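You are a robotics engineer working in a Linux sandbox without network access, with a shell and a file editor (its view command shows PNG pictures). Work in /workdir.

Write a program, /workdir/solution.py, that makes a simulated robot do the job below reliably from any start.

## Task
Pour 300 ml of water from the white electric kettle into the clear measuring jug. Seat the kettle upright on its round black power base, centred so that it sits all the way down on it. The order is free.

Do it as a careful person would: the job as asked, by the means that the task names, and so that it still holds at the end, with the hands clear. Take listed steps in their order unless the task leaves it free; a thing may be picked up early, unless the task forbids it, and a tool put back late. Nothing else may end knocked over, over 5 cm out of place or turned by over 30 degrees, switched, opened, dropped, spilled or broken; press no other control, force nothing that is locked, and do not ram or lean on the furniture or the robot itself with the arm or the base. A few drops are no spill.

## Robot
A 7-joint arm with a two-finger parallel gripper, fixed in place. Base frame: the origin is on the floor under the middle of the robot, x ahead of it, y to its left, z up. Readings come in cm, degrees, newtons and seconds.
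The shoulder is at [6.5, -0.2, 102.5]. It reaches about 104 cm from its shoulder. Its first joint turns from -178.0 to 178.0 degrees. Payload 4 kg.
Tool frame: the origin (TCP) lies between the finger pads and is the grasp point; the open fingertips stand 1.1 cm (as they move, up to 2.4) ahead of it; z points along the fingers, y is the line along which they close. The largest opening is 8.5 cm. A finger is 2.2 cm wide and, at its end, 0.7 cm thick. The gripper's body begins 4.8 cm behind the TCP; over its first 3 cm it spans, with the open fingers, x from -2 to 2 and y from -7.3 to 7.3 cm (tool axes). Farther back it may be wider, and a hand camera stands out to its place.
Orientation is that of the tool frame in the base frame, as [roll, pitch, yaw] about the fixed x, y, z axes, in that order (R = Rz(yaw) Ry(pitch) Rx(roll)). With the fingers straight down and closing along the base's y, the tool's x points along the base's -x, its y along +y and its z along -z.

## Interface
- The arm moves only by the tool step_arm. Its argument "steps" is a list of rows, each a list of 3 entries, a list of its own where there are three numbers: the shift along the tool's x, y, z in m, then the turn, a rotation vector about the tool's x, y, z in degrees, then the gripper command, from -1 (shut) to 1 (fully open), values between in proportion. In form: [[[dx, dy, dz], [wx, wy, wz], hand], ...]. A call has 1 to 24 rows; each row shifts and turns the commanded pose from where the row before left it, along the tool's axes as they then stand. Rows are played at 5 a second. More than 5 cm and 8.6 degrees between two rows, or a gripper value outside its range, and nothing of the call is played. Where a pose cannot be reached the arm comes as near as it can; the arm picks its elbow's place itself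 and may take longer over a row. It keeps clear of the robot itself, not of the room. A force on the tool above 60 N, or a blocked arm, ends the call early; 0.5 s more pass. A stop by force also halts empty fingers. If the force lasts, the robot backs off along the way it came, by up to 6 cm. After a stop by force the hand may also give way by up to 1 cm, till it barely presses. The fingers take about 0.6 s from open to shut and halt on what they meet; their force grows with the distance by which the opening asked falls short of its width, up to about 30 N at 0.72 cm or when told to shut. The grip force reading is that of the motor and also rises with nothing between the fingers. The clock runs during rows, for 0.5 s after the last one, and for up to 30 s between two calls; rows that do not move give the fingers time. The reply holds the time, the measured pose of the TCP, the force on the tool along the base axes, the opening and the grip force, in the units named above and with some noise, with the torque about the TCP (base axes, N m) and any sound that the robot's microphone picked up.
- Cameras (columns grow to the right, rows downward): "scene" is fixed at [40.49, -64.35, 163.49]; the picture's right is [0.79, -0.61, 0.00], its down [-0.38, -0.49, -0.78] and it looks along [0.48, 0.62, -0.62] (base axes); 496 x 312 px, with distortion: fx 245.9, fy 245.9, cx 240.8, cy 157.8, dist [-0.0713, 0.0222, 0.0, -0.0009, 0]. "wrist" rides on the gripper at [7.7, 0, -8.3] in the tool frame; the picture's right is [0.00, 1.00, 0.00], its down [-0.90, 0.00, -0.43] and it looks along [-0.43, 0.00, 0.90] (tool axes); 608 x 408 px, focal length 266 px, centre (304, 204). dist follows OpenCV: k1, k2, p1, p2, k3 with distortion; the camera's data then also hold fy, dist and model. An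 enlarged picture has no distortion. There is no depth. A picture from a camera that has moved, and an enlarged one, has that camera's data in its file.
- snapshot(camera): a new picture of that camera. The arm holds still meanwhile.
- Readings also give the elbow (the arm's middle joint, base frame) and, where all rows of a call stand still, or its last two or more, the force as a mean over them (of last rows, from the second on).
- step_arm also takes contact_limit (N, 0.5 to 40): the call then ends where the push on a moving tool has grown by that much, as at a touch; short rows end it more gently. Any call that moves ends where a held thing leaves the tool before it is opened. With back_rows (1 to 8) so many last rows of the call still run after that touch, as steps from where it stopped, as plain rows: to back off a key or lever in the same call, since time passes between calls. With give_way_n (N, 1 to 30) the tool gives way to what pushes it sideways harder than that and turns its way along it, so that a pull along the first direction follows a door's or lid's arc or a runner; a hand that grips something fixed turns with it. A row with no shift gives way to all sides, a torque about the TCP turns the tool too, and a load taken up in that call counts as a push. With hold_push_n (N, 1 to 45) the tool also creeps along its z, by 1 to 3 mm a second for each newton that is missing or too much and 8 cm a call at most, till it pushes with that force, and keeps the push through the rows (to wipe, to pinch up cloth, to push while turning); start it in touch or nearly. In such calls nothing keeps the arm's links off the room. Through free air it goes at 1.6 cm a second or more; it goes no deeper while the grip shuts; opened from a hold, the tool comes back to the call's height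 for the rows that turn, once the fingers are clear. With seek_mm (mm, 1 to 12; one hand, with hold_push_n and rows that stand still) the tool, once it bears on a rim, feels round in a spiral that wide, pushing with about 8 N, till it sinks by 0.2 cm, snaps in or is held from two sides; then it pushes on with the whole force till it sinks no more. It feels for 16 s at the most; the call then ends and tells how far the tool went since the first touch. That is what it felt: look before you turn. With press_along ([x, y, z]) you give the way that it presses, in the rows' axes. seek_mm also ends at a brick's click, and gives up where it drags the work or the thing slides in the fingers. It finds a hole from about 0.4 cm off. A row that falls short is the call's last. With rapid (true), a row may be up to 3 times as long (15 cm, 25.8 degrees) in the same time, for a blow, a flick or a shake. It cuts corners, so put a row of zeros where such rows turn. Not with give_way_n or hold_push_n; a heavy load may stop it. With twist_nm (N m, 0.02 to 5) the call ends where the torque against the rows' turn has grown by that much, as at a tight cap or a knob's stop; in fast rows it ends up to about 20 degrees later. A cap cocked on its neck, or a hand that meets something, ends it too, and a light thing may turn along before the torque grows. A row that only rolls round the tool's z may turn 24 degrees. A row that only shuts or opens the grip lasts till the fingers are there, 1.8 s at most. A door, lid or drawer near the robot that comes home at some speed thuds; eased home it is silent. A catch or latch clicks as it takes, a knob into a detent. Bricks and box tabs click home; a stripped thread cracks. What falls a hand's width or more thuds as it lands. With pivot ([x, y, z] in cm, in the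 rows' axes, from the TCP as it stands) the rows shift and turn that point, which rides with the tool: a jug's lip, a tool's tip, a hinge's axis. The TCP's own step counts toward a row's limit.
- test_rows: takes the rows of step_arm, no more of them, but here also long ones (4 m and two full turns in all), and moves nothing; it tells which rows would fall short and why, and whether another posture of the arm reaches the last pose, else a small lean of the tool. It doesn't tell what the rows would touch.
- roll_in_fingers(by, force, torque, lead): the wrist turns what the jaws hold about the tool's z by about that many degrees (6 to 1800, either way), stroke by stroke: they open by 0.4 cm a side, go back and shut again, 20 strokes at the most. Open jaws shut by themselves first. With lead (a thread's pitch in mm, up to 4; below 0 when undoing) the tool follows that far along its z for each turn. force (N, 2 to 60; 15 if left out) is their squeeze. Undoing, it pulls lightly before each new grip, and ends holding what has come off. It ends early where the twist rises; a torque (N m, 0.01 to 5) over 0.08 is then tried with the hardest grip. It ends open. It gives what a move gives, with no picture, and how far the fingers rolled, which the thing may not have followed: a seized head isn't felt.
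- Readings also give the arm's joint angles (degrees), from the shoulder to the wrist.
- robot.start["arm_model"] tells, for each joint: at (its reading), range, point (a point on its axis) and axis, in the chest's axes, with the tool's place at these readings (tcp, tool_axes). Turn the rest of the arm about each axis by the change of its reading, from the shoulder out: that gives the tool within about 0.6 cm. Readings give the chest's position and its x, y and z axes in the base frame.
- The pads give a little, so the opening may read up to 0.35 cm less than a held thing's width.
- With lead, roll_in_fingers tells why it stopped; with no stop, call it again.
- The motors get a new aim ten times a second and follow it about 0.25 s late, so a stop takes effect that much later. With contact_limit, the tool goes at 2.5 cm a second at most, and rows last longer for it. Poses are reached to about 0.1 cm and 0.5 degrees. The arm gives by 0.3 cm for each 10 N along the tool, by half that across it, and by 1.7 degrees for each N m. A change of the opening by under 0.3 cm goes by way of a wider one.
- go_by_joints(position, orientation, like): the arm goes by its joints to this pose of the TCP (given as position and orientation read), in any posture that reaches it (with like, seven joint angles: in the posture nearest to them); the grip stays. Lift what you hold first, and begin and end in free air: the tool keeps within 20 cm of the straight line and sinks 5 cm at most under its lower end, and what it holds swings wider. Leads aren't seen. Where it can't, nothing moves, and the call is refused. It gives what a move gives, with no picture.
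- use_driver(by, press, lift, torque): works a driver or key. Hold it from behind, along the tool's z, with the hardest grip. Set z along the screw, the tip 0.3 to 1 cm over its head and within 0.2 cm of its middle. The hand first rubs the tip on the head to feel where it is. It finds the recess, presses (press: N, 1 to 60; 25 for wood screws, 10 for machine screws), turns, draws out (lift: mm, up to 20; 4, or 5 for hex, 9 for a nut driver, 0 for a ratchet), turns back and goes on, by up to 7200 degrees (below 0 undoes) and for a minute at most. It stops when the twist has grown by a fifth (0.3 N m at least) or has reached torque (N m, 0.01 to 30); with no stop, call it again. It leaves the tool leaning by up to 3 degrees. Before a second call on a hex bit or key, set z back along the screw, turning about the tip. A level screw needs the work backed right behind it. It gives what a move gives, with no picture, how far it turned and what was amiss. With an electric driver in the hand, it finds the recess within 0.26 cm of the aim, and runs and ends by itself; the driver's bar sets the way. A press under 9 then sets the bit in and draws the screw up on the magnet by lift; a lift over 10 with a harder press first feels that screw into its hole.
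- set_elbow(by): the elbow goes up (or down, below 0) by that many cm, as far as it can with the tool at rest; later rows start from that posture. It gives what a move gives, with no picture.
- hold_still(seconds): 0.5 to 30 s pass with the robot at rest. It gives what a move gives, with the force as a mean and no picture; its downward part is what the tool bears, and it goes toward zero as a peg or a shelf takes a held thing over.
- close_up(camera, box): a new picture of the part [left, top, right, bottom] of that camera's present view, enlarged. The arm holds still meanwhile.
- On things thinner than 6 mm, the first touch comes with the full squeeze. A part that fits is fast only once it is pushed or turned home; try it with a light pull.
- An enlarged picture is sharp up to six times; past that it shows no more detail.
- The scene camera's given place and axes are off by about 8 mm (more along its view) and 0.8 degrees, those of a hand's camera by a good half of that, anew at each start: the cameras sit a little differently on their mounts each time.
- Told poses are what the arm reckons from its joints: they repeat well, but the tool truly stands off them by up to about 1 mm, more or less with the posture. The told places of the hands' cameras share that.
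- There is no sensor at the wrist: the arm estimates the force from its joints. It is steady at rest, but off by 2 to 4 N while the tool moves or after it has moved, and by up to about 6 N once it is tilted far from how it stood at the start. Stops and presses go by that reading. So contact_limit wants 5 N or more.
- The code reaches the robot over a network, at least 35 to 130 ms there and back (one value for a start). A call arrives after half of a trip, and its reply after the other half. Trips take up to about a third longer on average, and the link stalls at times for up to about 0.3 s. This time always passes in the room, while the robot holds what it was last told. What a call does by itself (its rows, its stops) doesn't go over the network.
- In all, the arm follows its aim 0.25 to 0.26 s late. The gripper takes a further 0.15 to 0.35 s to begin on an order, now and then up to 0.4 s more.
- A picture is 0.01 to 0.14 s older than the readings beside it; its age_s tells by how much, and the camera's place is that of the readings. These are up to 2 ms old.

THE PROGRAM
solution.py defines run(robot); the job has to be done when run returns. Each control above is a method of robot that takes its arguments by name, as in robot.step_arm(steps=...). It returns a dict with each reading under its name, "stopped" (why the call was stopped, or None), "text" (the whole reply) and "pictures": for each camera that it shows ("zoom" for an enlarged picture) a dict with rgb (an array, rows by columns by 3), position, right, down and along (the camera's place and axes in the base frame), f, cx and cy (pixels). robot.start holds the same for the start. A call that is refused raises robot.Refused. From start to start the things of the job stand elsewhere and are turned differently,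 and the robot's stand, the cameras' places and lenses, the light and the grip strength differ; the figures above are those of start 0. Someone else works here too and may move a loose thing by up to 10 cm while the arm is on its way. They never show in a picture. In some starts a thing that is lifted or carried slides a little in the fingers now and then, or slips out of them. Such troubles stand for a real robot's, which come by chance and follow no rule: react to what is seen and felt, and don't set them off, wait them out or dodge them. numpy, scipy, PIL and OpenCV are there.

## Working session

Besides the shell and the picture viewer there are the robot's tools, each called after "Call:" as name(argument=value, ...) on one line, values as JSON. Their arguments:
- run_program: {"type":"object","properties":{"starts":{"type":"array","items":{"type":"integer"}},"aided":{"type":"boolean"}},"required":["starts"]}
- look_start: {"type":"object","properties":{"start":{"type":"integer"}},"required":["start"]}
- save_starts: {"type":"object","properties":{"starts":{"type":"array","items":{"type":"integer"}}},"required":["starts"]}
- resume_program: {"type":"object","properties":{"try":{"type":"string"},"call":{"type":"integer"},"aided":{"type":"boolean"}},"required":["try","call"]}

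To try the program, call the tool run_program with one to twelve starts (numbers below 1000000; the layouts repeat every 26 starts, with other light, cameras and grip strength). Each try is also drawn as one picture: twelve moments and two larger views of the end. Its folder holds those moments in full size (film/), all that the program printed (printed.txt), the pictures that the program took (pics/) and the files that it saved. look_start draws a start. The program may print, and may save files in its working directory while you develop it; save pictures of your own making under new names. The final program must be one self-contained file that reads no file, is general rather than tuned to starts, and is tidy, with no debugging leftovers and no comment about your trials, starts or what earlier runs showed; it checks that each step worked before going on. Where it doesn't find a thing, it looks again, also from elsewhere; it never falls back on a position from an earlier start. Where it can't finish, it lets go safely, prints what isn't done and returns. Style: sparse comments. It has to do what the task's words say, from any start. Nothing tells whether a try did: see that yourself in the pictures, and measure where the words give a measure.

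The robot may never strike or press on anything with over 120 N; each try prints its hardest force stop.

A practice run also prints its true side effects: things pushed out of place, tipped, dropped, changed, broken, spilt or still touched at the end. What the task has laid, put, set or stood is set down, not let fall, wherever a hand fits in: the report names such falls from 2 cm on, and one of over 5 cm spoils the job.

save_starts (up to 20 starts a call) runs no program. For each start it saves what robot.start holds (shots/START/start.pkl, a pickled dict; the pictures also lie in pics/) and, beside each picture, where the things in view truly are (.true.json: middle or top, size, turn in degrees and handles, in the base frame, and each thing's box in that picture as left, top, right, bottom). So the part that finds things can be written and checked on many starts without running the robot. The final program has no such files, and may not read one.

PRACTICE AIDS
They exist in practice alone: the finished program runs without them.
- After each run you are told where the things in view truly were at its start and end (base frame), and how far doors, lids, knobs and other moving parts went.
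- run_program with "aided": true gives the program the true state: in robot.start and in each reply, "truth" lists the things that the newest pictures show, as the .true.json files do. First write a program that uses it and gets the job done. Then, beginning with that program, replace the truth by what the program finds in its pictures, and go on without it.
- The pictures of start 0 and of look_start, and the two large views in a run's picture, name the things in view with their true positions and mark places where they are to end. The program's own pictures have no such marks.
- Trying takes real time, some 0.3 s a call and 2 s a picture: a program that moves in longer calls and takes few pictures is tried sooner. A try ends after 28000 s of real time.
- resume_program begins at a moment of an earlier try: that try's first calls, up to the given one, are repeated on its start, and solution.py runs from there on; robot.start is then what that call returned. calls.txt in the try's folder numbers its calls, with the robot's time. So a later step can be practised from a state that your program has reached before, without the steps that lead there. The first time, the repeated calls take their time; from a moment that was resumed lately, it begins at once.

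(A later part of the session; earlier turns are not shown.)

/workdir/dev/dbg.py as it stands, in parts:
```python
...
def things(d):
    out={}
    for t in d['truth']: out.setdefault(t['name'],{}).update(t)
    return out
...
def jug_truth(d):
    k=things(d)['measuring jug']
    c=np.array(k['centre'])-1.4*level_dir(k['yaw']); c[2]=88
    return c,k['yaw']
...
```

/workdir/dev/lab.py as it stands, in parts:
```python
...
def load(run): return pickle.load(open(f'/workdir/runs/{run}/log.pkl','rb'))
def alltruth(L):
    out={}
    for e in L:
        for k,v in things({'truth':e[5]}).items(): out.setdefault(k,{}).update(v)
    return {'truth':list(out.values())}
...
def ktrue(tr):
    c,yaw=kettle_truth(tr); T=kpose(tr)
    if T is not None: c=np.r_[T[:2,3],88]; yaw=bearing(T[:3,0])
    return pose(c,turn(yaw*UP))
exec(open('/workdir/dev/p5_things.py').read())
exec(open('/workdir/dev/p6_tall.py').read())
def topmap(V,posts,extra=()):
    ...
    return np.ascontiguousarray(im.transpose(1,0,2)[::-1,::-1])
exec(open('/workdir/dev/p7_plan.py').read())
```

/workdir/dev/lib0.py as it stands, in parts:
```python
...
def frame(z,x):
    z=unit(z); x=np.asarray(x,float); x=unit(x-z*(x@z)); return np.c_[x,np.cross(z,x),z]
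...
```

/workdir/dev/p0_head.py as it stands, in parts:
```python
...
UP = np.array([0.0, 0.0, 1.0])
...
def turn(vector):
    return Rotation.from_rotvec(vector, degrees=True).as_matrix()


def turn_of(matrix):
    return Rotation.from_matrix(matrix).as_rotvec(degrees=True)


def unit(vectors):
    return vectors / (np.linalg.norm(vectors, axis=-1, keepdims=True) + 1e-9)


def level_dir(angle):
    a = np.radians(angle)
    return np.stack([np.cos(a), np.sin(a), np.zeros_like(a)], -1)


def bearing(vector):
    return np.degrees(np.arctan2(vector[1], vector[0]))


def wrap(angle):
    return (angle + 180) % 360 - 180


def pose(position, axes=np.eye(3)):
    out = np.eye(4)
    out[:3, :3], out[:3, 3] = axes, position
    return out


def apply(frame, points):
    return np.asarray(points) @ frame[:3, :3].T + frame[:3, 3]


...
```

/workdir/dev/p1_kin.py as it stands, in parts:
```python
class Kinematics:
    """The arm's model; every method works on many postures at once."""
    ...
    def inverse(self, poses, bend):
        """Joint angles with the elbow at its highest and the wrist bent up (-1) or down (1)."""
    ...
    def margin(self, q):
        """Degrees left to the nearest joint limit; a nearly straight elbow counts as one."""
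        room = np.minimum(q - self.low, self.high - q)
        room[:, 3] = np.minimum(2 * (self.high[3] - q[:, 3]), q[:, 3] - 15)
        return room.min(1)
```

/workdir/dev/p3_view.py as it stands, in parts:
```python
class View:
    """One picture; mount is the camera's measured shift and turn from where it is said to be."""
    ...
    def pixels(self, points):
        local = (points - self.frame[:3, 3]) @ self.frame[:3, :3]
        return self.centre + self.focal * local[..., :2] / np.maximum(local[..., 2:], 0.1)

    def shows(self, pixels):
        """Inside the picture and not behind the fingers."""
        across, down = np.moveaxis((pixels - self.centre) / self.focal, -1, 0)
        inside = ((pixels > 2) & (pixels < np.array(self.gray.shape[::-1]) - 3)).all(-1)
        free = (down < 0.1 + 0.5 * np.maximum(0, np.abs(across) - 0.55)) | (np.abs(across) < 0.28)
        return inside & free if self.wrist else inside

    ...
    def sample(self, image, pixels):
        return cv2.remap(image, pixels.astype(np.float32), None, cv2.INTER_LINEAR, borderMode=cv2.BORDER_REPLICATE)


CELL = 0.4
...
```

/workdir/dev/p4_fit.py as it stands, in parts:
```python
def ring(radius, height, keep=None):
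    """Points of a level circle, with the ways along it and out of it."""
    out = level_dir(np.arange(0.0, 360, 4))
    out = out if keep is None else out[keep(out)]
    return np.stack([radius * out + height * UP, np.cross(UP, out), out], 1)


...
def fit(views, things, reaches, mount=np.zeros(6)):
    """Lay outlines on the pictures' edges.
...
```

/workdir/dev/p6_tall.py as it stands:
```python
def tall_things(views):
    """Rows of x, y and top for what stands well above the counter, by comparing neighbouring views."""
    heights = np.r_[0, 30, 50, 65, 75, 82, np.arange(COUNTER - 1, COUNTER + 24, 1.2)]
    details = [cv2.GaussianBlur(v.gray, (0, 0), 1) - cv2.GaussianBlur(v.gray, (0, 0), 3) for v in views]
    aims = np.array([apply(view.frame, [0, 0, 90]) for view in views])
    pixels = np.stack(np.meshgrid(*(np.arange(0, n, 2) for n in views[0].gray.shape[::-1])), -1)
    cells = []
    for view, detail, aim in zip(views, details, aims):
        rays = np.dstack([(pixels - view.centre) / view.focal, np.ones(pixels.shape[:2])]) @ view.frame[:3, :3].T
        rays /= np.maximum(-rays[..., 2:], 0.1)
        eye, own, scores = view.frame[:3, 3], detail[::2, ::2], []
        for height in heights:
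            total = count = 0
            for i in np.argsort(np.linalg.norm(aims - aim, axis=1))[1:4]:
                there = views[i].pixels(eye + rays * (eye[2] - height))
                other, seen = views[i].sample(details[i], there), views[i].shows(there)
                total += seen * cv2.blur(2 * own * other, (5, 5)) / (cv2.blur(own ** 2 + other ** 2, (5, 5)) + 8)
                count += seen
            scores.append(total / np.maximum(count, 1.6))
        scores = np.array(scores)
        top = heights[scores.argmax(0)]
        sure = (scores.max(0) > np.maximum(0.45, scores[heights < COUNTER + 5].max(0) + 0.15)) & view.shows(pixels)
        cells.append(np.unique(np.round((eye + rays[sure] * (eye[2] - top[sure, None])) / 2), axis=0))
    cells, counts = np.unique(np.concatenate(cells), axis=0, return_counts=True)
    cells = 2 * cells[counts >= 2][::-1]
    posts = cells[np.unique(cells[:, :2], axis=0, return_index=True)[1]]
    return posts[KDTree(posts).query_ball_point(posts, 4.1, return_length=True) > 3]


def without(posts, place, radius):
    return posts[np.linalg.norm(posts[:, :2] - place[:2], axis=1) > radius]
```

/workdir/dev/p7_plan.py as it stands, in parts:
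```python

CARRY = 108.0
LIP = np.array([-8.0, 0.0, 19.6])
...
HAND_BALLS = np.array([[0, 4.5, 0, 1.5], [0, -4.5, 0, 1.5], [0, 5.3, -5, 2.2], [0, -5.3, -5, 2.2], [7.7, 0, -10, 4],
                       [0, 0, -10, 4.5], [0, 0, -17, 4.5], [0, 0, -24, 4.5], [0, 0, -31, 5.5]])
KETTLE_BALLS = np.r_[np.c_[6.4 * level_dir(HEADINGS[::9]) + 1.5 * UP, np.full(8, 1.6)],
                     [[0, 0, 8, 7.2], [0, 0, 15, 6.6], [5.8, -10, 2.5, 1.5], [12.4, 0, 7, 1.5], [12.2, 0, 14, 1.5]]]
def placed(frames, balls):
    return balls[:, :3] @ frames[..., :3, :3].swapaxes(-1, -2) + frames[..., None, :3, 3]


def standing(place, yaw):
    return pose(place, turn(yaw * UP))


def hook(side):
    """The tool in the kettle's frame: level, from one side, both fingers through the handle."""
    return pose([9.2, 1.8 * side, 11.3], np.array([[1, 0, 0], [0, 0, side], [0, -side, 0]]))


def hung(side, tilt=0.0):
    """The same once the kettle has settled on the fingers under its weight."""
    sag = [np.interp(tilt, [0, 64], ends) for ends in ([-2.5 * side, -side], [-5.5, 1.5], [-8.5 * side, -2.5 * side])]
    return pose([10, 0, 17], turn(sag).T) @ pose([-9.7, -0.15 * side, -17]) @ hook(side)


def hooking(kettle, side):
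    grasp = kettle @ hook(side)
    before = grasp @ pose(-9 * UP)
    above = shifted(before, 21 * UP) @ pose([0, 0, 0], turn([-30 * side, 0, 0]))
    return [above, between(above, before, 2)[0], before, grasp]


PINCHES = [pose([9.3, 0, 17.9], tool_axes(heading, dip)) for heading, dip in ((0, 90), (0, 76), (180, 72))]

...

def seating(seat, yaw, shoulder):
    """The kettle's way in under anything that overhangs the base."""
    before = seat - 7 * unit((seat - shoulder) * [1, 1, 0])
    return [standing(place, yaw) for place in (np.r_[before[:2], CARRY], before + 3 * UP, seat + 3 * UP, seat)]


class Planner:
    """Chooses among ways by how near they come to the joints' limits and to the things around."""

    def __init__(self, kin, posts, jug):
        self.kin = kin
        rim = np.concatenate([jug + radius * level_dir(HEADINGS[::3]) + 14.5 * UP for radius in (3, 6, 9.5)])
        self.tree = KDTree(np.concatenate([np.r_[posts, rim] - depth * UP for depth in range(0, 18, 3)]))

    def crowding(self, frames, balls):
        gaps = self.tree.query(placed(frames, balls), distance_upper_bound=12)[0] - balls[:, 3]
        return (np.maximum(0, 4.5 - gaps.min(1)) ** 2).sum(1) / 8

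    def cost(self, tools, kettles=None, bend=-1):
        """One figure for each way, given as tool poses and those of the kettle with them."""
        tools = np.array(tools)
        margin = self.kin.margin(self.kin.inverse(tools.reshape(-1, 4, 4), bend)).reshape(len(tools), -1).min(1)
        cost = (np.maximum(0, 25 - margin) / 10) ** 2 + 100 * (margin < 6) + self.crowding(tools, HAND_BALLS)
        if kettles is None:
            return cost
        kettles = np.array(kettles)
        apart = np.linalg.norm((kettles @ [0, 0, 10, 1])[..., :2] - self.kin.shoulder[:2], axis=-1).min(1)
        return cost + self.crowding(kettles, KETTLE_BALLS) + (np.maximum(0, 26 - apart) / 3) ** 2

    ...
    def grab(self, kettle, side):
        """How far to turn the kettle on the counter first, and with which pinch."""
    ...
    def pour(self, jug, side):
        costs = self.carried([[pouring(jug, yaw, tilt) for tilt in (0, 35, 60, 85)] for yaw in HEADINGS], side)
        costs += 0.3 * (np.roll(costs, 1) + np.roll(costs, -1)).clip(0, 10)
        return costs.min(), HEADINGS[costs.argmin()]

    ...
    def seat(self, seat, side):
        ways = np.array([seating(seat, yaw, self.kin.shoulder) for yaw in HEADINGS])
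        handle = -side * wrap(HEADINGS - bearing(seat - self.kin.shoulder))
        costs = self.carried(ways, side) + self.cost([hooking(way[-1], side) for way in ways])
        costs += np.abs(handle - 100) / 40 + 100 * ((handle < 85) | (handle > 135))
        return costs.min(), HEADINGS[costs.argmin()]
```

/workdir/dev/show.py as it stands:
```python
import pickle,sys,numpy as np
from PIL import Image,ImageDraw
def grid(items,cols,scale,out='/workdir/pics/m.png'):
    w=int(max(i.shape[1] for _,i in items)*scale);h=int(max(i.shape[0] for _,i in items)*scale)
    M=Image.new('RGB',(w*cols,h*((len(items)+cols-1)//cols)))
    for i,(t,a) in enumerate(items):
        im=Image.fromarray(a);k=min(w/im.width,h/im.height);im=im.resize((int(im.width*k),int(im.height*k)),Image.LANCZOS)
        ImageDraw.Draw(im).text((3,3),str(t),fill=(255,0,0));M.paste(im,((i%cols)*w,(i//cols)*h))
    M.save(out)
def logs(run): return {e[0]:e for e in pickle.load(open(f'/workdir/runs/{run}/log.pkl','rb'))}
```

Call:
run_program(starts=[0,1,4,23], aided=true)

```text
start 0: the program ran to its end; ended at 163 s after 110 calls; force stops 0; side effects: measuring jug was pushed out of place; picture: runs/020_start0/film.png
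truly, at the start (base frame, cm): electric kettle middle [36.1, 23.8, 97.8], turned 27.0 degrees; measuring jug middle [41.1, -1.8, 95.2], turned 111.0 degrees; kettle base top [84.4, 7.7, 89.7], turned -79.0 degrees; kettle lid middle [33.6, 22.6, 107.9], turned to -0.0 degrees (shut 0.0, open 82.0); kettle switch middle [42.6, 16.2, 90.2], turned to -0.0 degrees (shut 0.0, open 14.0)
truly, at the end (base frame, cm): electric kettle middle [81.9, 9.4, 99.4], turned 144.0 degrees; measuring jug middle [33.3, -1.4, 95.2], turned 120.0 degrees; dish cloth middle [45.9, -26.3, 89.4], its own corners [[43.8, -22.6, 88.1], [40.0, -28.3, 88.1], [53.1, -33.5, 88.1], [55.4, -14.8, 88.1]], 30% lying open; kitchen scale tare button middle [62.9, -18.0, 89.9], slid to -0.0 (shut 0.0, open 0.2)
truly, parts that move: kettle lid turns from 0 (shut) to 82 (open) degrees: -0 at the start, -0 to -0 on the way, -0 at the end; kettle switch turns from 0 (shut) to 14 (open) degrees: -0 at the start, -0 to -0 on the way, 0 at the end; top drawer slides from 0 (shut) to 475 (open) mm: 0 at the start, 0 to 0 on the way, 0 at the end; second drawer slides from 0 (shut) to 475 (open) mm: 0 at the start, 0 to 0 on the way, 0 at the end; kitchen scale tare button slides from 0 (shut) to 2 (open) mm: -0 at the start, -0 to -0 on the way, -0 at the end; lunch box lid turns from 0 (shut) to 105 (open) degrees: -0 at the start, -0 to -0 on the way, -0 at the end
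side -1 turn 65.0 costs 3 1 16
turned r 0 0 0 s -0.1 -0.0 0.0 m12/12 45.8
 seen r 0 0 0 s -0.2 -0.1 0.0 m12/12 47.0
lifted r -1 -1 -1 s 0.5 -0.1 -0.2 m16/21 71.2
aside [0 0 0]
pour r 0 2 0 s -0.5 -0.2 0.4 m27/28 100.4
over r -3 -2 -3 s 5.2 4.9 5.1 m41/41 136.8
down r -5 -3 -4 s 4.5 4.6 8.5 m40/41 139.6
seated r 0 0 4 s -0.1 0.2 0.1 m35/37 150.6

start 1: the program ran to its end; ended at 174 s after 112 calls; force stops 0; side effects: none; picture: runs/020_start1/film.png
truly, at the start (base frame, cm): electric kettle middle [30.7, 28.4, 97.8], turned 118.0 degrees; measuring jug middle [30.9, 1.5, 95.2], turned 166.0 degrees; kettle base top [68.8, 21.4, 89.7], turned -84.0 degrees; kettle lid middle [32.0, 25.9, 107.9], turned to -0.0 degrees (shut 0.0, open 82.0); kettle switch middle [38.0, 35.1, 90.2], turned to -0.0 degrees (shut 0.0, open 14.0); teaspoon middle [51.0, 39.5, 88.7], turned -82.0 degrees; tumbler middle [64.2, 40.5, 95.0], turned -90.0 degrees
truly, at the end (base frame, cm): electric kettle middle [67.3, 18.5, 99.4], turned -112.0 degrees; measuring jug middle [30.9, 1.5, 95.2], turned 166.0 degrees; dish cloth middle [40.9, -16.3, 89.4], its own corners [[38.8, -12.6, 88.1], [35.0, -18.3, 88.1], [48.1, -23.5, 88.1], [50.4, -4.9, 88.1]], 30% lying open
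truly, parts that move: kettle lid turns from 0 (shut) to 82 (open) degrees: -0 at the start, -0 to -0 on the way, -0 at the end; kettle switch turns from 0 (shut) to 14 (open) degrees: -0 at the start, -0 to -0 on the way, 0 at the end; top drawer slides from 0 (shut) to 475 (open) mm: 0 at the start, 0 to 0 on the way, 0 at the end; second drawer slides from 0 (shut) to 475 (open) mm: 0 at the start, 0 to 0 on the way, 0 at the end; lunch box lid turns from 0 (shut) to 105 (open) degrees: -0 at the start, -0 to -0 on the way, -0 at the end; kitchen scale tare button slides from 0 (shut) to 2 (open) mm: -0 at the start, -0 to -0 on the way, -0 at the end
side 1 turn -100.0 costs 8 2 2
turned r 0 0 0 s -0.0 -0.0 -0.0 m9/10 46.1
 seen r 0 0 0 s 0.0 -0.1 -0.0 m9/10 47.1
lifted r 2 -1 4 s 0.3 -0.1 -0.3 m16/11 84.3
aside [0 0 0]
pour r 1 2 -1 s -0.5 0.6 0.4 m17/18 114.3
over r 2 -1 4 s 0.3 -0.1 -0.4 m35/34 153.9
down r 0 0 2 s 0.1 -0.4 -0.2 m32/30 157.4
seated r 0 0 3 s 0.0 -0.2 -0.2 m28/30 162.8

start 4: the program ran to its end; ended at 150 s after 99 calls; force stops 0; side effects: none; picture: runs/020_start4/film.png
truly, at the start (base frame, cm): electric kettle middle [29.4, 39.0, 97.8], turned -88.0 degrees; measuring jug middle [31.0, 3.7, 95.2], turned -57.0 degrees; kettle base top [71.3, 14.3, 89.7], turned -96.0 degrees; kettle lid middle [29.4, 41.8, 107.9], turned to -0.0 degrees (shut 0.0, open 82.0); kettle switch middle [19.9, 36.2, 90.2], turned to -0.0 degrees (shut 0.0, open 14.0)
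truly, at the end (base frame, cm): electric kettle middle [72.4, 11.3, 99.4], turned -73.0 degrees; measuring jug middle [29.7, 3.1, 95.2], turned -72.0 degrees; dish cloth middle [40.9, -21.3, 89.4], its own corners [[38.8, -17.6, 88.1], [35.0, -23.3, 88.1], [48.1, -28.5, 88.1], [50.4, -9.9, 88.1]], 30% lying open
truly, parts that move: kettle lid turns from 0 (shut) to 82 (open) degrees: -0 at the start, -0 to -0 on the way, -0 at the end; kettle switch turns from 0 (shut) to 14 (open) degrees: -0 at the start, -0 to -0 on the way, 0 at the end; top drawer slides from 0 (shut) to 475 (open) mm: 0 at the start, 0 to 0 on the way, 0 at the end; second drawer slides from 0 (shut) to 475 (open) mm: 0 at the start, 0 to 0 on the way, 0 at the end; kitchen scale tare button slides from 0 (shut) to 2 (open) mm: -0 at the start, -0 to -0 on the way, -0 at the end; lunch box lid turns from 0 (shut) to 105 (open) degrees: -0 at the start, -0 to -0 on the way, -0 at the end
side 1 turn 0.0 costs 0 2 10
lifted r 1 -1 1 s 0.5 0.1 -0.4 m8/8 44.9
aside [0 0 0]
pour r 0 1 -1 s -0.5 0.3 0.5 m11/14 78.7
over r 2 -2 2 s 0.5 0.2 -0.5 m39/42 116.7
down r 0 0 1 s 0.2 -0.0 -0.2 m36/38 120.2
seated r 0 0 2 s 0.1 0.1 -0.2 m25/25 125.6

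start 23: the program ran to its end; ended at 188 s after 126 calls; force stops 0; side effects: none; picture: runs/020_start23/film.png
truly, at the start (base frame, cm): electric kettle middle [58.7, -7.4, 97.8], turned -95.0 degrees; measuring jug middle [36.9, -36.2, 95.2], turned 27.0 degrees; kettle base top [76.2, -50.3, 89.7], turned -129.0 degrees; kettle lid middle [59.0, -4.6, 107.9], turned to -0.0 degrees (shut 0.0, open 82.0); kettle switch middle [48.9, -8.9, 90.2], turned to -0.0 degrees (shut 0.0, open 14.0); dish cloth middle [28.0, -51.0, 89.4], its own corners [[29.1, -46.9, 88.1], [22.4, -48.3, 88.1], [28.0, -61.2, 88.1], [42.8, -49.7, 88.1]], 30% lying open
truly, at the end (base frame, cm): electric kettle middle [73.6, -51.2, 99.4], turned -162.0 degrees; measuring jug middle [36.9, -36.2, 95.2], turned 27.0 degrees; dish cloth middle [28.0, -51.0, 89.4], its own corners [[29.1, -46.9, 88.1], [22.4, -48.3, 88.1], [28.0, -61.2, 88.1], [42.8, -49.7, 88.1]], 30% lying open; kitchen scale tare button middle [45.9, -57.2, 89.9], slid to -0.0 (shut 0.0, open 0.2)
truly, parts that move: kettle lid turns from 0 (shut) to 82 (open) degrees: -0 at the start, -0 to -0 on the way, -0 at the end; kettle switch turns from 0 (shut) to 14 (open) degrees: -0 at the start, -0 to -0 on the way, 0 at the end; top drawer slides from 0 (shut) to 475 (open) mm: 0 at the start, 0 to 0 on the way, 0 at the end; second drawer slides from 0 (shut) to 475 (open) mm: 0 at the start, 0 to 0 on the way, 0 at the end; kitchen scale tare button slides from 0 (shut) to 2 (open) mm: -0 at the start, -0 to -0 on the way, -0 at the end; lunch box lid turns from 0 (shut) to 105 (open) degrees: -0 at the start, -0 to -0 on the way, -0 at the end
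side 1 turn -50.0 costs 13 1 1
turned r 0 0 0 s 0.1 0.1 0.0 m8/9 50.3
 seen r 0 0 0 s 0.1 -0.1 0.0 m8/9 51.4
lifted r 2 -2 3 s 0.4 0.1 -0.5 m6/7 73.9
aside [12  6  6]
pour r 0 2 0 s -0.8 0.3 0.3 m32/39 118.5
over r 2 -2 4 s 0.4 0.1 -1.3 m61/56 166.0
down r 0 0 2 s 0.1 -0.2 0.1 m59/53 169.6
seated r 0 0 3 s -0.0 -0.0 0.1 m51/45 175.3
```

View /workdir/runs/020_start0/film.png

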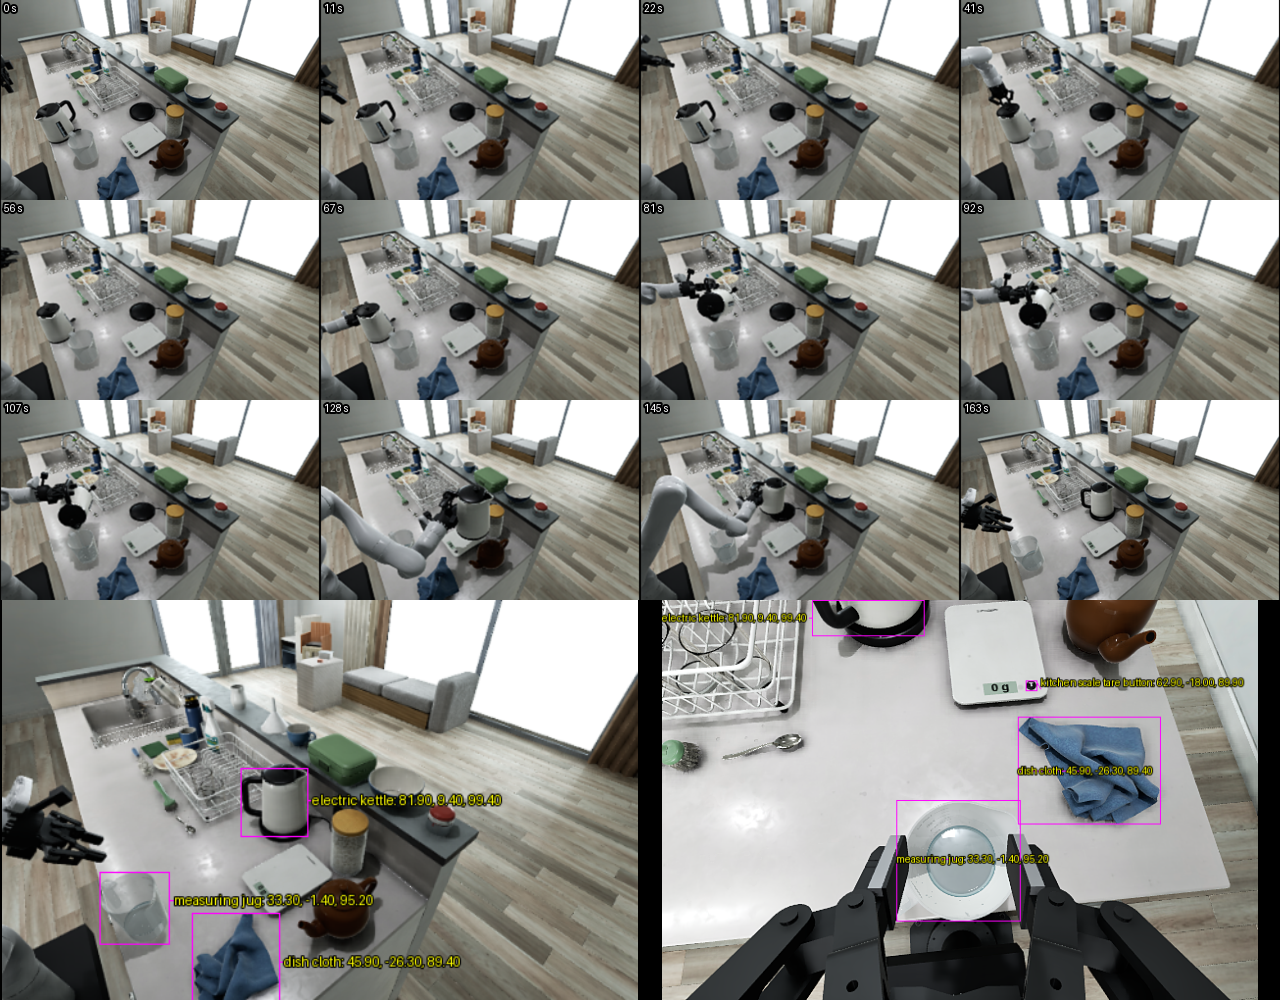

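```bash
cd /workdir/dev; python3 - <<'E'
exec(open('lab.py').read())
for s in (0,4):
    L=load('020_start%d'%s); last=None
    for e in L:
        t=things({'truth':e[5]}); j=t.get('measuring jug')
        if j and (j['centre'],j['yaw'])!=last: last=(j['centre'],j['yaw']); print(s,e[0],last,e[2])
    print([e[0] for e in L][13:])
it=[]
for s in (0,1,4,23):
    L=load('020_start%d'%s)
    it+=[(str(s)+e[0],e[1]['rgb']) for e in L if e[0][0]=='t' and e[0][1].isdigit()]; print(it[-1][1].shape,[e[1]['f'] for e in L if e[0]=='t82'])
it=[(t,cv2.resize(a,None,fx=260/max(a.shape),fy=260/max(a.shape),interpolation=cv2.INTER_AREA)) for t,a in it]
grid(it,6,1)
E
```

```text
0 start ([41.1, -1.8, 95.2], 111.0) [23.07, 29.69, 123.59]
0 over ([41.1, -1.8, 95.3], 111.0) [72.05, 13.83, 109.25]
0 seated ([33.3, -1.4, 95.2], 120.0) [72.86, 8.24, 100.85]
['turn', 'turn', 'turn', 'hook', 'hook', 'held', 't56', 't68', 't73', 't77', 't80', 't82', 'wide', 'base', 'over', 'seated', 'seated', 'jug', 'jug', 'jug', 'jug']
4 start ([31.0, 3.7, 95.2], -57.0) [10.75, 36.01, 126.45]
4 seated ([29.7, 3.1, 95.2], -72.0) [66.78, 3.57, 101.05]
['hook', 'hook', 'held', 't56', 't68', 't73', 't77', 't80', 't82', 'wide', 'base', 'over', 'seated', 'seated', 'jug', 'jug', 'jug', 'jug']
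(312, 496, 3) [1091.8]
(312, 496, 3) [1260.2]
(312, 496, 3) [1128.6]
(312, 496, 3) [848.4]
```

View /workdir/pics/m.png

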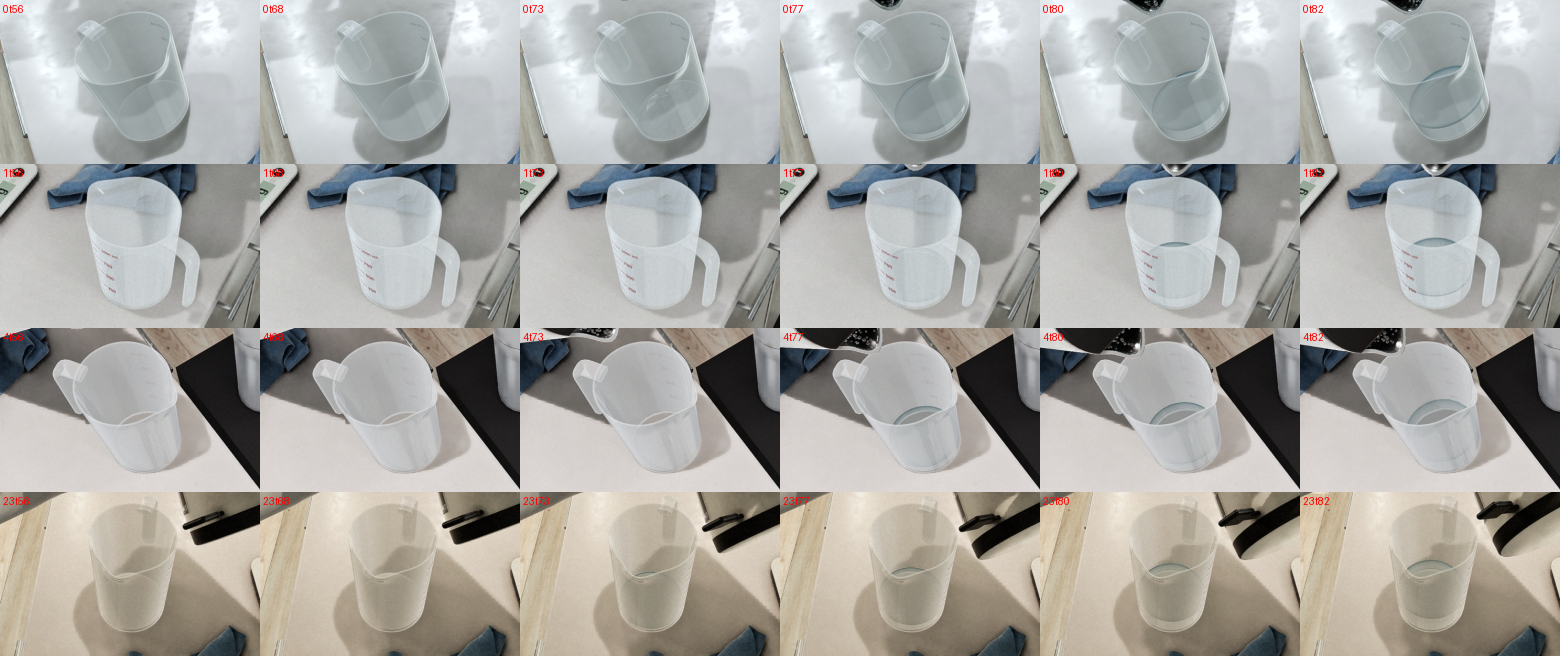

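```bash
cd /workdir/dev; sed -n '/^8[0-9] \|^9[0-9] /p' ../runs/020_start0/calls.txt | cut -c1-150 | tail -16; cat > t18.py <<'E'
exec(open('lab.py').read()); import sys,os
kin=Kinematics(pickle.load(open('/workdir/shots/0/start.pkl','rb')))
C=pickle.load(open('posts2.pkl','rb')); M=pickle.load(open('mounts.pkl','rb')); it=[]
for run in sys.argv[1:]:
    L=load(run); S=[e for e in L if e[0]=='survey' or e[0][:3] in('s64','s42')]; tr=alltruth(L[:2]+S)
    m=M[run] if run in M else pickle.load(open(f'../runs/{run}/job.pkl','rb'))['wrist_mount']
    V=[View(e[1],True,m) for e in S]
    if run not in C: C[run]=tall_things(V)
    T=ktrue(tr); B=np.array(things(tr)['kettle base']['top']); J,jy=jug_truth(tr)
    posts=without(without(without(without(C[run],apply(T,[3,0,0]),13),B,14),J,11),kin.shoulder,22)
    P=Planner(kin,posts,J); k=2
    im=cv2.resize(topmap(V,posts),None,fx=k,fy=k); H,W=im.shape[:2]; s=1.5/CELL*k
    f=lambda p:(int(W-(p[1]+80)*s),int(H-(p[0]-5)*s))
    for r in (5.9,9.5): cv2.circle(im,f(J),int(r*s),(0,0,0),1)
    cv2.line(im,f(J),f(J+10*level_dir(jy)),(0,0,0),3)
    for side,c in ((1,(255,128,0)),(-1,(255,0,255))):
        cost,yaw=P.seat(B,side); way=np.array(seating(B,yaw,kin.shoulder)); G=np.r_[way@hung(side),hooking(way[-1],side)]
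        print(run,side,'grab %.0f'%P.grab(T,side)[0],round(cost,1),yaw,'hand gaps',(P.tree.query(placed(G,HAND_BALLS))[0]-HAND_BALLS[:,3]).min(0).round(),'kettle',(P.tree.query(placed(way,KETTLE_BALLS))[0]-KETTLE_BALLS[:,3]).min().round(),'margin',kin.margin(kin.inverse(G,-1)).round())
        for p,r in zip(placed(G[-2],HAND_BALLS),HAND_BALLS[:,3]): cv2.circle(im,f(p),int(r*s),c,1)
    x,y=f(B); it.append((run,np.pad(im,((200,0),(0,0),(0,0)))[y+200-110:y+200+430,x-260:x+260]))
pickle.dump(C,open('posts2.pkl','wb'))
grid(it,2,1)
E
python3 t18.py 020_start0 020_start4
```

```text
84 121.1 s step_arm
85 121.3 s close_up
86 126.5 s step_arm
87 127.8 s set_elbow
88 128.0 s snapshot
89 133.0 s step_arm
90 135.7 s step_arm
91 136.8 s hold_still
92 136.9 s snapshot
93 138.5 s step_arm
94 139.6 s hold_still
95 145.3 s step_arm
96 149.3 s step_arm
97 149.4 s snapshot
98 150.6 s hold_still
99 152.5 s step_arm
020_start0 1 grab 38 4.1 -125.0 hand gaps [12. 12. 12. 13.  6.  6.  2.  3.  2.] kettle 6.0 margin [56. 40. 47. 45. 53. 59. 39. 46.]
020_start0 -1 grab 3 15.9 140.0 hand gaps [ 7.  6. 10.  9.  3.  9.  5. -1. -4.] kettle 2.0 margin [53. 39. 46. 44. 51. 54. 38. 45.]
020_start4 1 grab 0 10.0 -75.0 hand gaps [ 9.  9. 13. 13.  8. 13.  7.  1. -3.] kettle 6.0 margin [51. 34. 42. 39. 33. 44. 25. 42.]
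020_start4 -1 grab 16 16.1 145.0 hand gaps [ 7.  6. 10.  9.  5.  8.  3. -2. -4.] kettle 2.0 margin [39. 25. 35. 32. 52. 51. 31. 36.]
```

View /workdir/pics/m.png

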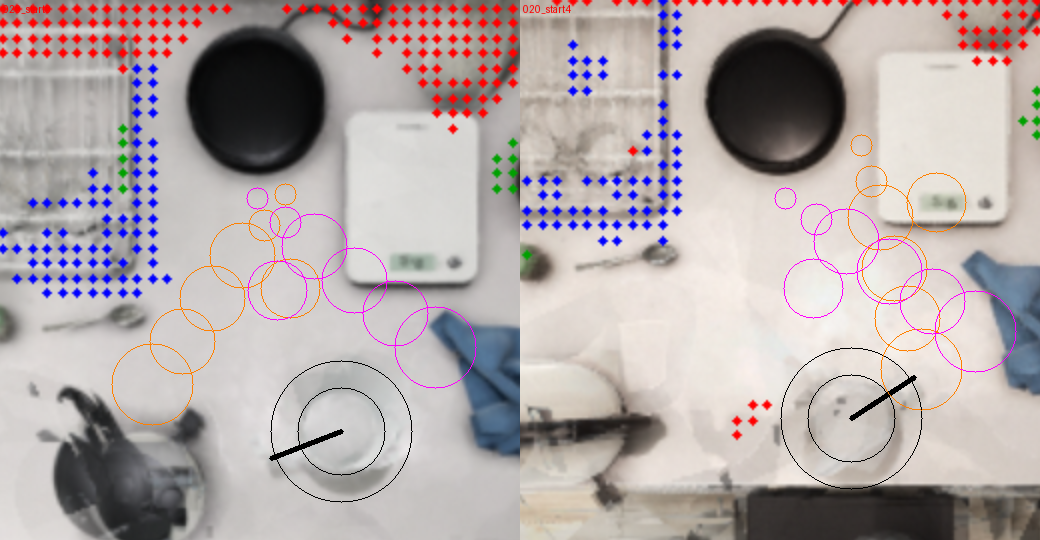

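```bash
cd /workdir/dev; python3 - <<'E'
s=open('p7_plan.py').read()
s=s.replace("CARRY = 108.0","CARRY = 106.0")
a=s.index('def hooking('); b=s.index('PINCHES =')
s=s[:a]+'''def hooking(kettle, side):
    """The tool's way into the handle; the wrist comes down last."""
    return [kettle @ pose([0, -side * back, up]) @ hook(side) @ pose([0, 0, 0], turn([-side * dip, 0, 0]))
            for back, up, dip in ((9, 20, 35), (8, 0, 20), (4, 0, 10), (0, 0, 0))]


'''+s[b:]
a=s.index('def seating('); b=s.index('class Planner')
s=s[:a]+'''def seating(seat, yaw, shoulder):
    """The kettle's way down to its seat, slanting in under anything that overhangs it."""
    inward = unit((seat - shoulder) * [1, 1, 0])
    return [standing(seat - back * inward + up * UP, yaw) for back, up in ((5, CARRY - seat[2]), (2, 3), (0, 1.7), (0, 0))]


'''+s[b:]
s=s.replace("(np.maximum(0, 4.5 - gaps.min(1)) ** 2).sum(1) / 8","(np.maximum(0, 4.5 - gaps.min(1)) ** 3).sum(1) / 20")
s=s.replace("100 * (margin < 6)","100 * (margin < 5)")
open('p7_plan.py','w').write(s)
s=open('p6_tall.py').read()
s=s.replace("query_ball_point(posts, 4.1, return_length=True) > 3]","query_ball_point(posts, 6.1, return_length=True) > 7]")
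open('p6_tall.py','w').write(s)
E
cat > t17.py <<'E'
exec(open('lab.py').read()); import sys
kin=Kinematics(pickle.load(open('/workdir/shots/0/start.pkl','rb')))
C=pickle.load(open('posts2.pkl','rb'))
for run in sys.argv[1:]:
    if run not in C:
        L=load(run); S=[e for e in L if e[0]=='survey'][:11]; m=pickle.load(open(f'../runs/{run}/job.pkl','rb'))['wrist_mount']; C[run]=tall_things([View(e[1],True,m) for e in S])
pickle.dump(C,open('posts2.pkl','wb'))
gap=lambda P,F,b:(P.tree.query(placed(np.array(F),b))[0]-b[:,3]).min()
for run in sorted(C,key=lambda r:int(r.split('start')[1])%26):
    L=load(run); tr=alltruth(L[:13]); posts=C[run]; posts=posts[KDTree(posts).query_ball_point(posts,6.1,return_length=True)>7]
    T=ktrue(tr); B=np.array(things(tr)['kettle base']['top']); J,_=jug_truth(tr)
    posts=without(without(without(without(posts,apply(T,[3,0,0]),13),B,14),J,11),kin.shoulder,22)
    P=Planner(kin,posts,J); print('%2d'%(int(run.split('start')[1])%26),end=' ')
    for side in (1,-1):
        g=P.grab(T,side); s=P.seat(B,side); p=P.pour(J,side); h=hooking(T@standing([0,0,0],g[1]),side); w=seating(B,s[1],kin.shoulder)
        print('%+d grab %5.1f %4d gap %2.0f m%2d seat %4.1f %4d gap %2.0f pour %.0f |'%(side,g[0],g[1],gap(P,h,HAND_BALLS),kin.margin(kin.inverse(np.array(h),-1)).min(),s[0],s[1],gap(P,np.r_[np.array(w)@hung(side),hooking(w[-1],side)],HAND_BALLS),p[0]),end=' ')
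    print()
E
python3 t17.py 020_start1 020_start23
```

```text
 0 +1 grab   8.6 -145 gap  9 m 5 seat  1.8 -125 gap  2 pour 0 | -1 grab   3.9   60 gap 23 m12 seat 19.9  140 gap -2 pour 0 | 
 1 +1 grab   6.6 -100 gap  3 m15 seat  0.8 -115 gap  5 pour 1 | -1 grab   3.7  -25 gap 20 m10 seat 29.4  125 gap -2 pour 1 | 
 1 +1 grab   6.6 -100 gap  3 m15 seat  0.8 -115 gap  5 pour 1 | -1 grab   3.7  -25 gap 20 m10 seat 34.8  125 gap -2 pour 1 | 
 4 +1 grab   0.1    0 gap  8 m24 seat  3.1  -75 gap  1 pour 2 | -1 grab   8.9  -45 gap  1 m10 seat 11.4  145 gap -1 pour 2 | 
 6 +1 grab   3.2  -15 gap  7 m13 seat  0.2 -145 gap  4 pour 1 | -1 grab   6.5  175 gap 14 m 9 seat  2.6   95 gap  2 pour 1 | 
10 +1 grab  10.5   65 gap  2 m 9 seat  9.9  -65 gap  0 pour 0 | -1 grab  98.0   10 gap -4 m 9 seat 21.0  155 gap -2 pour 0 | 
12 +1 grab   2.4  -95 gap 16 m23 seat  0.7 -120 gap  4 pour 0 | -1 grab   4.2  120 gap 31 m12 seat  5.3  115 gap  1 pour 0 | 
15 +1 grab   4.0   10 gap 10 m12 seat  0.8 -120 gap  4 pour 1 | -1 grab   7.0 -145 gap 19 m 7 seat 16.8  115 gap -0 pour 1 | 
19 +1 grab   5.4  -20 gap 11 m10 seat  0.5 -120 gap  5 pour 1 | -1 grab   5.6  175 gap 17 m11 seat  1.9  110 gap  3 pour 1 | 
20 +1 grab   4.1   70 gap 10 m16 seat  1.5 -120 gap  2 pour 0 | -1 grab   6.6  -95 gap 11 m 7 seat  2.8  110 gap  2 pour 0 | 
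23 +1 grab   1.6  -50 gap 17 m27 seat  0.6 -160 gap  5 pour 0 | -1 grab   3.2 -130 gap  3 m25 seat  9.0   70 gap  0 pour 0 | 
23 +1 grab   1.6  -50 gap 17 m27 seat  0.6 -160 gap  5 pour 0 | -1 grab   3.2 -130 gap  3 m25 seat 19.0   70 gap -1 pour 0 | 
```

```bash
cd /workdir/dev; cat > t19.py <<'E'
exec(open('lab.py').read()); it=[]
H=np.arange(8,-.5,-.04)
def unwrap(v,F,im,rad=lambda h:4.6+0.08*h):
    eye=apply(np.linalg.inv(F),v.frame[:3,3]); A=bearing(eye)+np.arange(-90,270,2.)
    return v.sample(im,v.pixels(apply(F,rad(H)[:,None,None]*level_dir(A)+H[:,None,None]*UP)))
for s in (0,1,4,23):
    run='020_start%d'%s; L=load(run); job=pickle.load(open(f'../runs/{run}/job.pkl','rb'))
    V={e[0]:View(e[1],False,job['scene_mount']) for e in L if e[0][0]=='t' and e[0][1].isdigit()}; ref=V['t56']
    (F,),sh,_=fit([ref],[(jug_outline,pose(job['jug']),[1,1,1,1,1,0])],(.8,.4,.2,.15)); print(s,sh,F[:3,3]-job['jug'],turn_of(F[:3,:3]))
    for k in ('t73','t77','t82'):
        v=V[k]; d=np.log((v.rgb[...,0]+5.)/(ref.rgb[...,0]+5.)).astype(np.float32); d-=np.median(d)
        it.append((f'{s}{k}',np.dstack([np.clip(150+600*unwrap(v,F,d),0,255).astype(np.uint8)]*3)))
    it.append(('',unwrap(v,F,v.rgb)))
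    W=[e for e in L if e[0]=='jug']; J,_=jug_truth({'truth':W[1][5]})
    for e in (W[1],W[3]):
        w=View(e[1],False,job['wrist_mount']); (F,),sh,_=fit([w],[(jug_outline,pose(J),[.3,.3,.3,0,0,0])],(.4,.2,.15)); print('   w',sh,F[:3,3]-J); it.append(('w',unwrap(w,F,w.rgb)))
grid(it,6,1.2)
E
python3 t19.py
```

```text
0 [np.float64(0.7890204379791046)] [ 0.14 -0.99  1.1 ] [ 0.05 -0.14  0.  ]
   w [np.float64(0.525021581125509)] [-0.   -0.04  0.91]
   w [np.float64(0.49253722322121096)] [ 0.37 -0.11 -0.63]
1 [np.float64(0.6572315323154956)] [-0.81  1.67  2.29] [ 0.03 -0.03  0.  ]
   w [np.float64(0.5528055506746798)] [-0.05 -0.06  0.  ]
   w [np.float64(0.50409124433005)] [ 0.05 -0.   -0.23]
4 [np.float64(0.7322707433423561)] [0.49 0.87 1.81] [-0.76  0.11  0.  ]
   w [np.float64(0.3741486944350959)] [-0.01  0.09 -0.01]
   w [np.float64(0.6693426212334534)] [ 0.    0.09 -0.14]
23 [np.float64(0.8148558896606889)] [-0.   -0.39  0.51] [-0.91 -0.58  0.  ]
   w [np.float64(0.4573879844172862)] [-0.06 -0.04 -0.05]
   w [np.float64(0.4982027660019665)] [-0.06  0.01 -0.11]
```

View /workdir/pics/m.png

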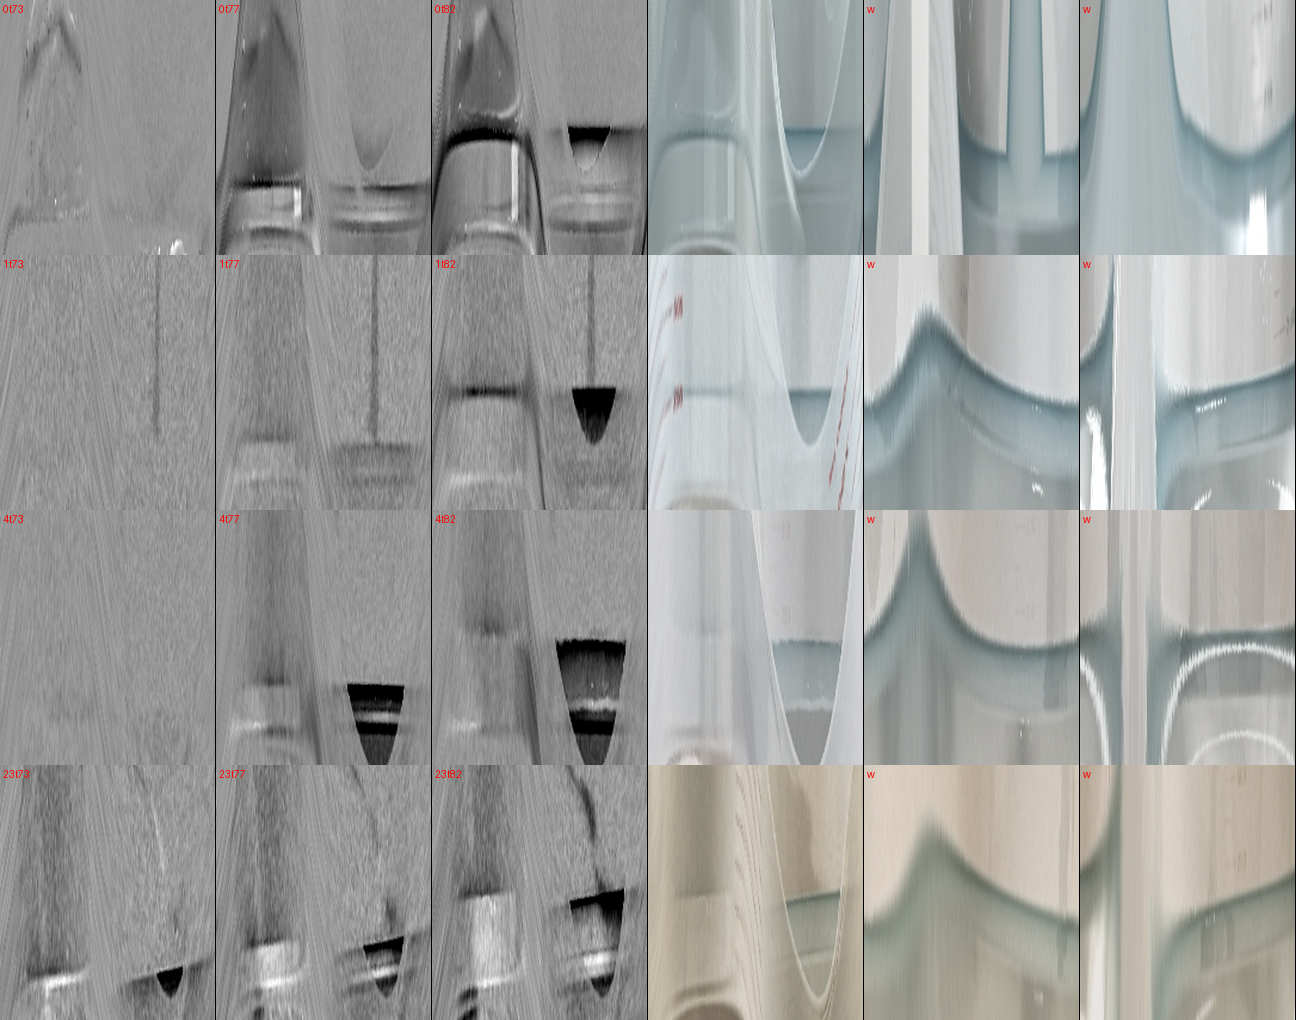

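```bash
cd /workdir/dev; cat > t20.py <<'E'
exec(open('lab.py').read()); M=pickle.load(open('mounts.pkl','rb'))
# accumulate edge energy over (r,z) for rings, using true poses
R=np.arange(4.0,6.6,.04); obs=[]; it=[]
for run in sorted(M):
    if run[:3]=='018': continue
    L=load(run); tr=alltruth(L)
    if 'measuring jug' not in things(tr): continue
    J,jy=jug_truth(tr); F=pose(J,turn(jy*UP))
    for e in L:
        if 'dist' in e[1] or (run[:3]=='013' and e[0]=='scenez'): continue
        v=View(e[1],e[1]['f']<300,M[run]); px=v.pixels(apply(F,ring(6,14.5)[:,0])); px2=v.pixels(apply(F,ring(5,0)[:,0]))
        if v.shows(px).mean()>.9 and v.shows(px2).mean()>.9 and np.linalg.norm(v.frame[:3,3]-J)<55 and np.abs(px).max()<700: obs.append((run,e[0],v,F))
print(len(obs))
A=np.r_[np.arange(20,135,3.),-np.arange(20,135,3.)]
for Z in (np.arange(13.6,15.2,.04),np.arange(-.6,1.0,.04)):
    acc=0
    for run,t,v,F in obs:
        g=cv2.GaussianBlur(v.gray,(0,0),.6); m=np.hypot(*np.gradient(g)); 
        P=R[None,:,None,None]*level_dir(A)+Z[:,None,None,None]*UP
        s=v.sample(m,v.pixels(apply(F,P.reshape(len(Z),-1,3)))).reshape(len(Z),len(R),-1); s=np.minimum(s,4).mean(2); acc=acc+s/s.mean()
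    k=np.unravel_index(acc.argmax(),acc.shape); print('peak r,z',R[k[1]],Z[k[0]])
    it.append(('',cv2.resize(np.dstack([(255*(acc-acc.min())/np.ptp(acc)).astype(np.uint8)[::-1]]*3),None,fx=7,fy=7)))
acc=0; Z=np.arange(1,13.1,.2)
for run,t,v,F in obs:
    eye=apply(np.linalg.inv(F),v.frame[:3,3])
    if np.hypot(*eye[:2])<14: continue
    g=cv2.GaussianBlur(v.gray,(0,0),.6); m=np.hypot(*np.gradient(g))
    for sg in (1,-1):
        a=bearing(eye)+sg*np.degrees(np.arccos((R+0.083*(eye[2]-Z[:,None]))/np.hypot(*eye[:2])))
        if abs(wrap(a.mean()))<25 or abs(wrap(a.mean()))>135: continue
        s=np.minimum(v.sample(m,v.pixels(apply(F,R[None,:,None]*level_dir(a)+Z[:,None,None]*UP))),4); acc=acc+s/s.mean()
print([(round(z,1),round(R[r],2)) for z,r in zip(Z[::6],acc.argmax(1)[::6])])
it.append(('',cv2.resize(np.dstack([(255*(acc-acc.min())/np.ptp(acc)).astype(np.uint8)[::-1]]*3),(455,280))))
# marks
Z=np.arange(14,0,-.04); A=np.arange(-180,180,.8); acc=0;n=0
for run,t,v,F in obs:
    eye=apply(np.linalg.inv(F),v.frame[:3,3]); f=v.rgb.astype(np.float32); red=(f[...,0]-f[...,1])/(f[...,1]+20); red-=cv2.GaussianBlur(red,(0,0),6)
    w=np.abs(level_dir(A)@unit(eye-7*UP))**4*v.focal/np.linalg.norm(eye)
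    acc=acc+w*np.clip(v.sample(red,v.pixels(apply(F,(4.75+.083*Z)[:,None,None]*level_dir(A)+Z[:,None,None]*UP))),-.03,.1); n=n+w
acc/=n; it.append(('',np.dstack([np.clip(220-acc*12000,0,255).astype(np.uint8)]*3)))
k=np.argmax(cv2.blur(acc,(9,1)).clip(0).sum(0)); print('angle',A[k]); np.save('marks.npy',acc)
grid(it,2,1.2)
E
python3 t20.py
```

```text
23
peak r,z 5.920000000000002 14.279999999999985
peak r,z 5.000000000000001 -0.23999999999999966
[(np.float64(1.0), np.float64(4.96)), (np.float64(2.2), np.float64(5.04)), (np.float64(3.4), np.float64(5.12)), (np.float64(4.6), np.float64(5.24)), (np.float64(5.8), np.float64(5.32)), (np.float64(7.0), np.float64(5.4)), (np.float64(8.2), np.float64(5.44)), (np.float64(9.4), np.float64(5.52)), (np.float64(10.6), np.float64(5.6)), (np.float64(11.8), np.float64(5.12)), (np.float64(13.0), np.float64(5.68))]
angle -83.19999999999862
```

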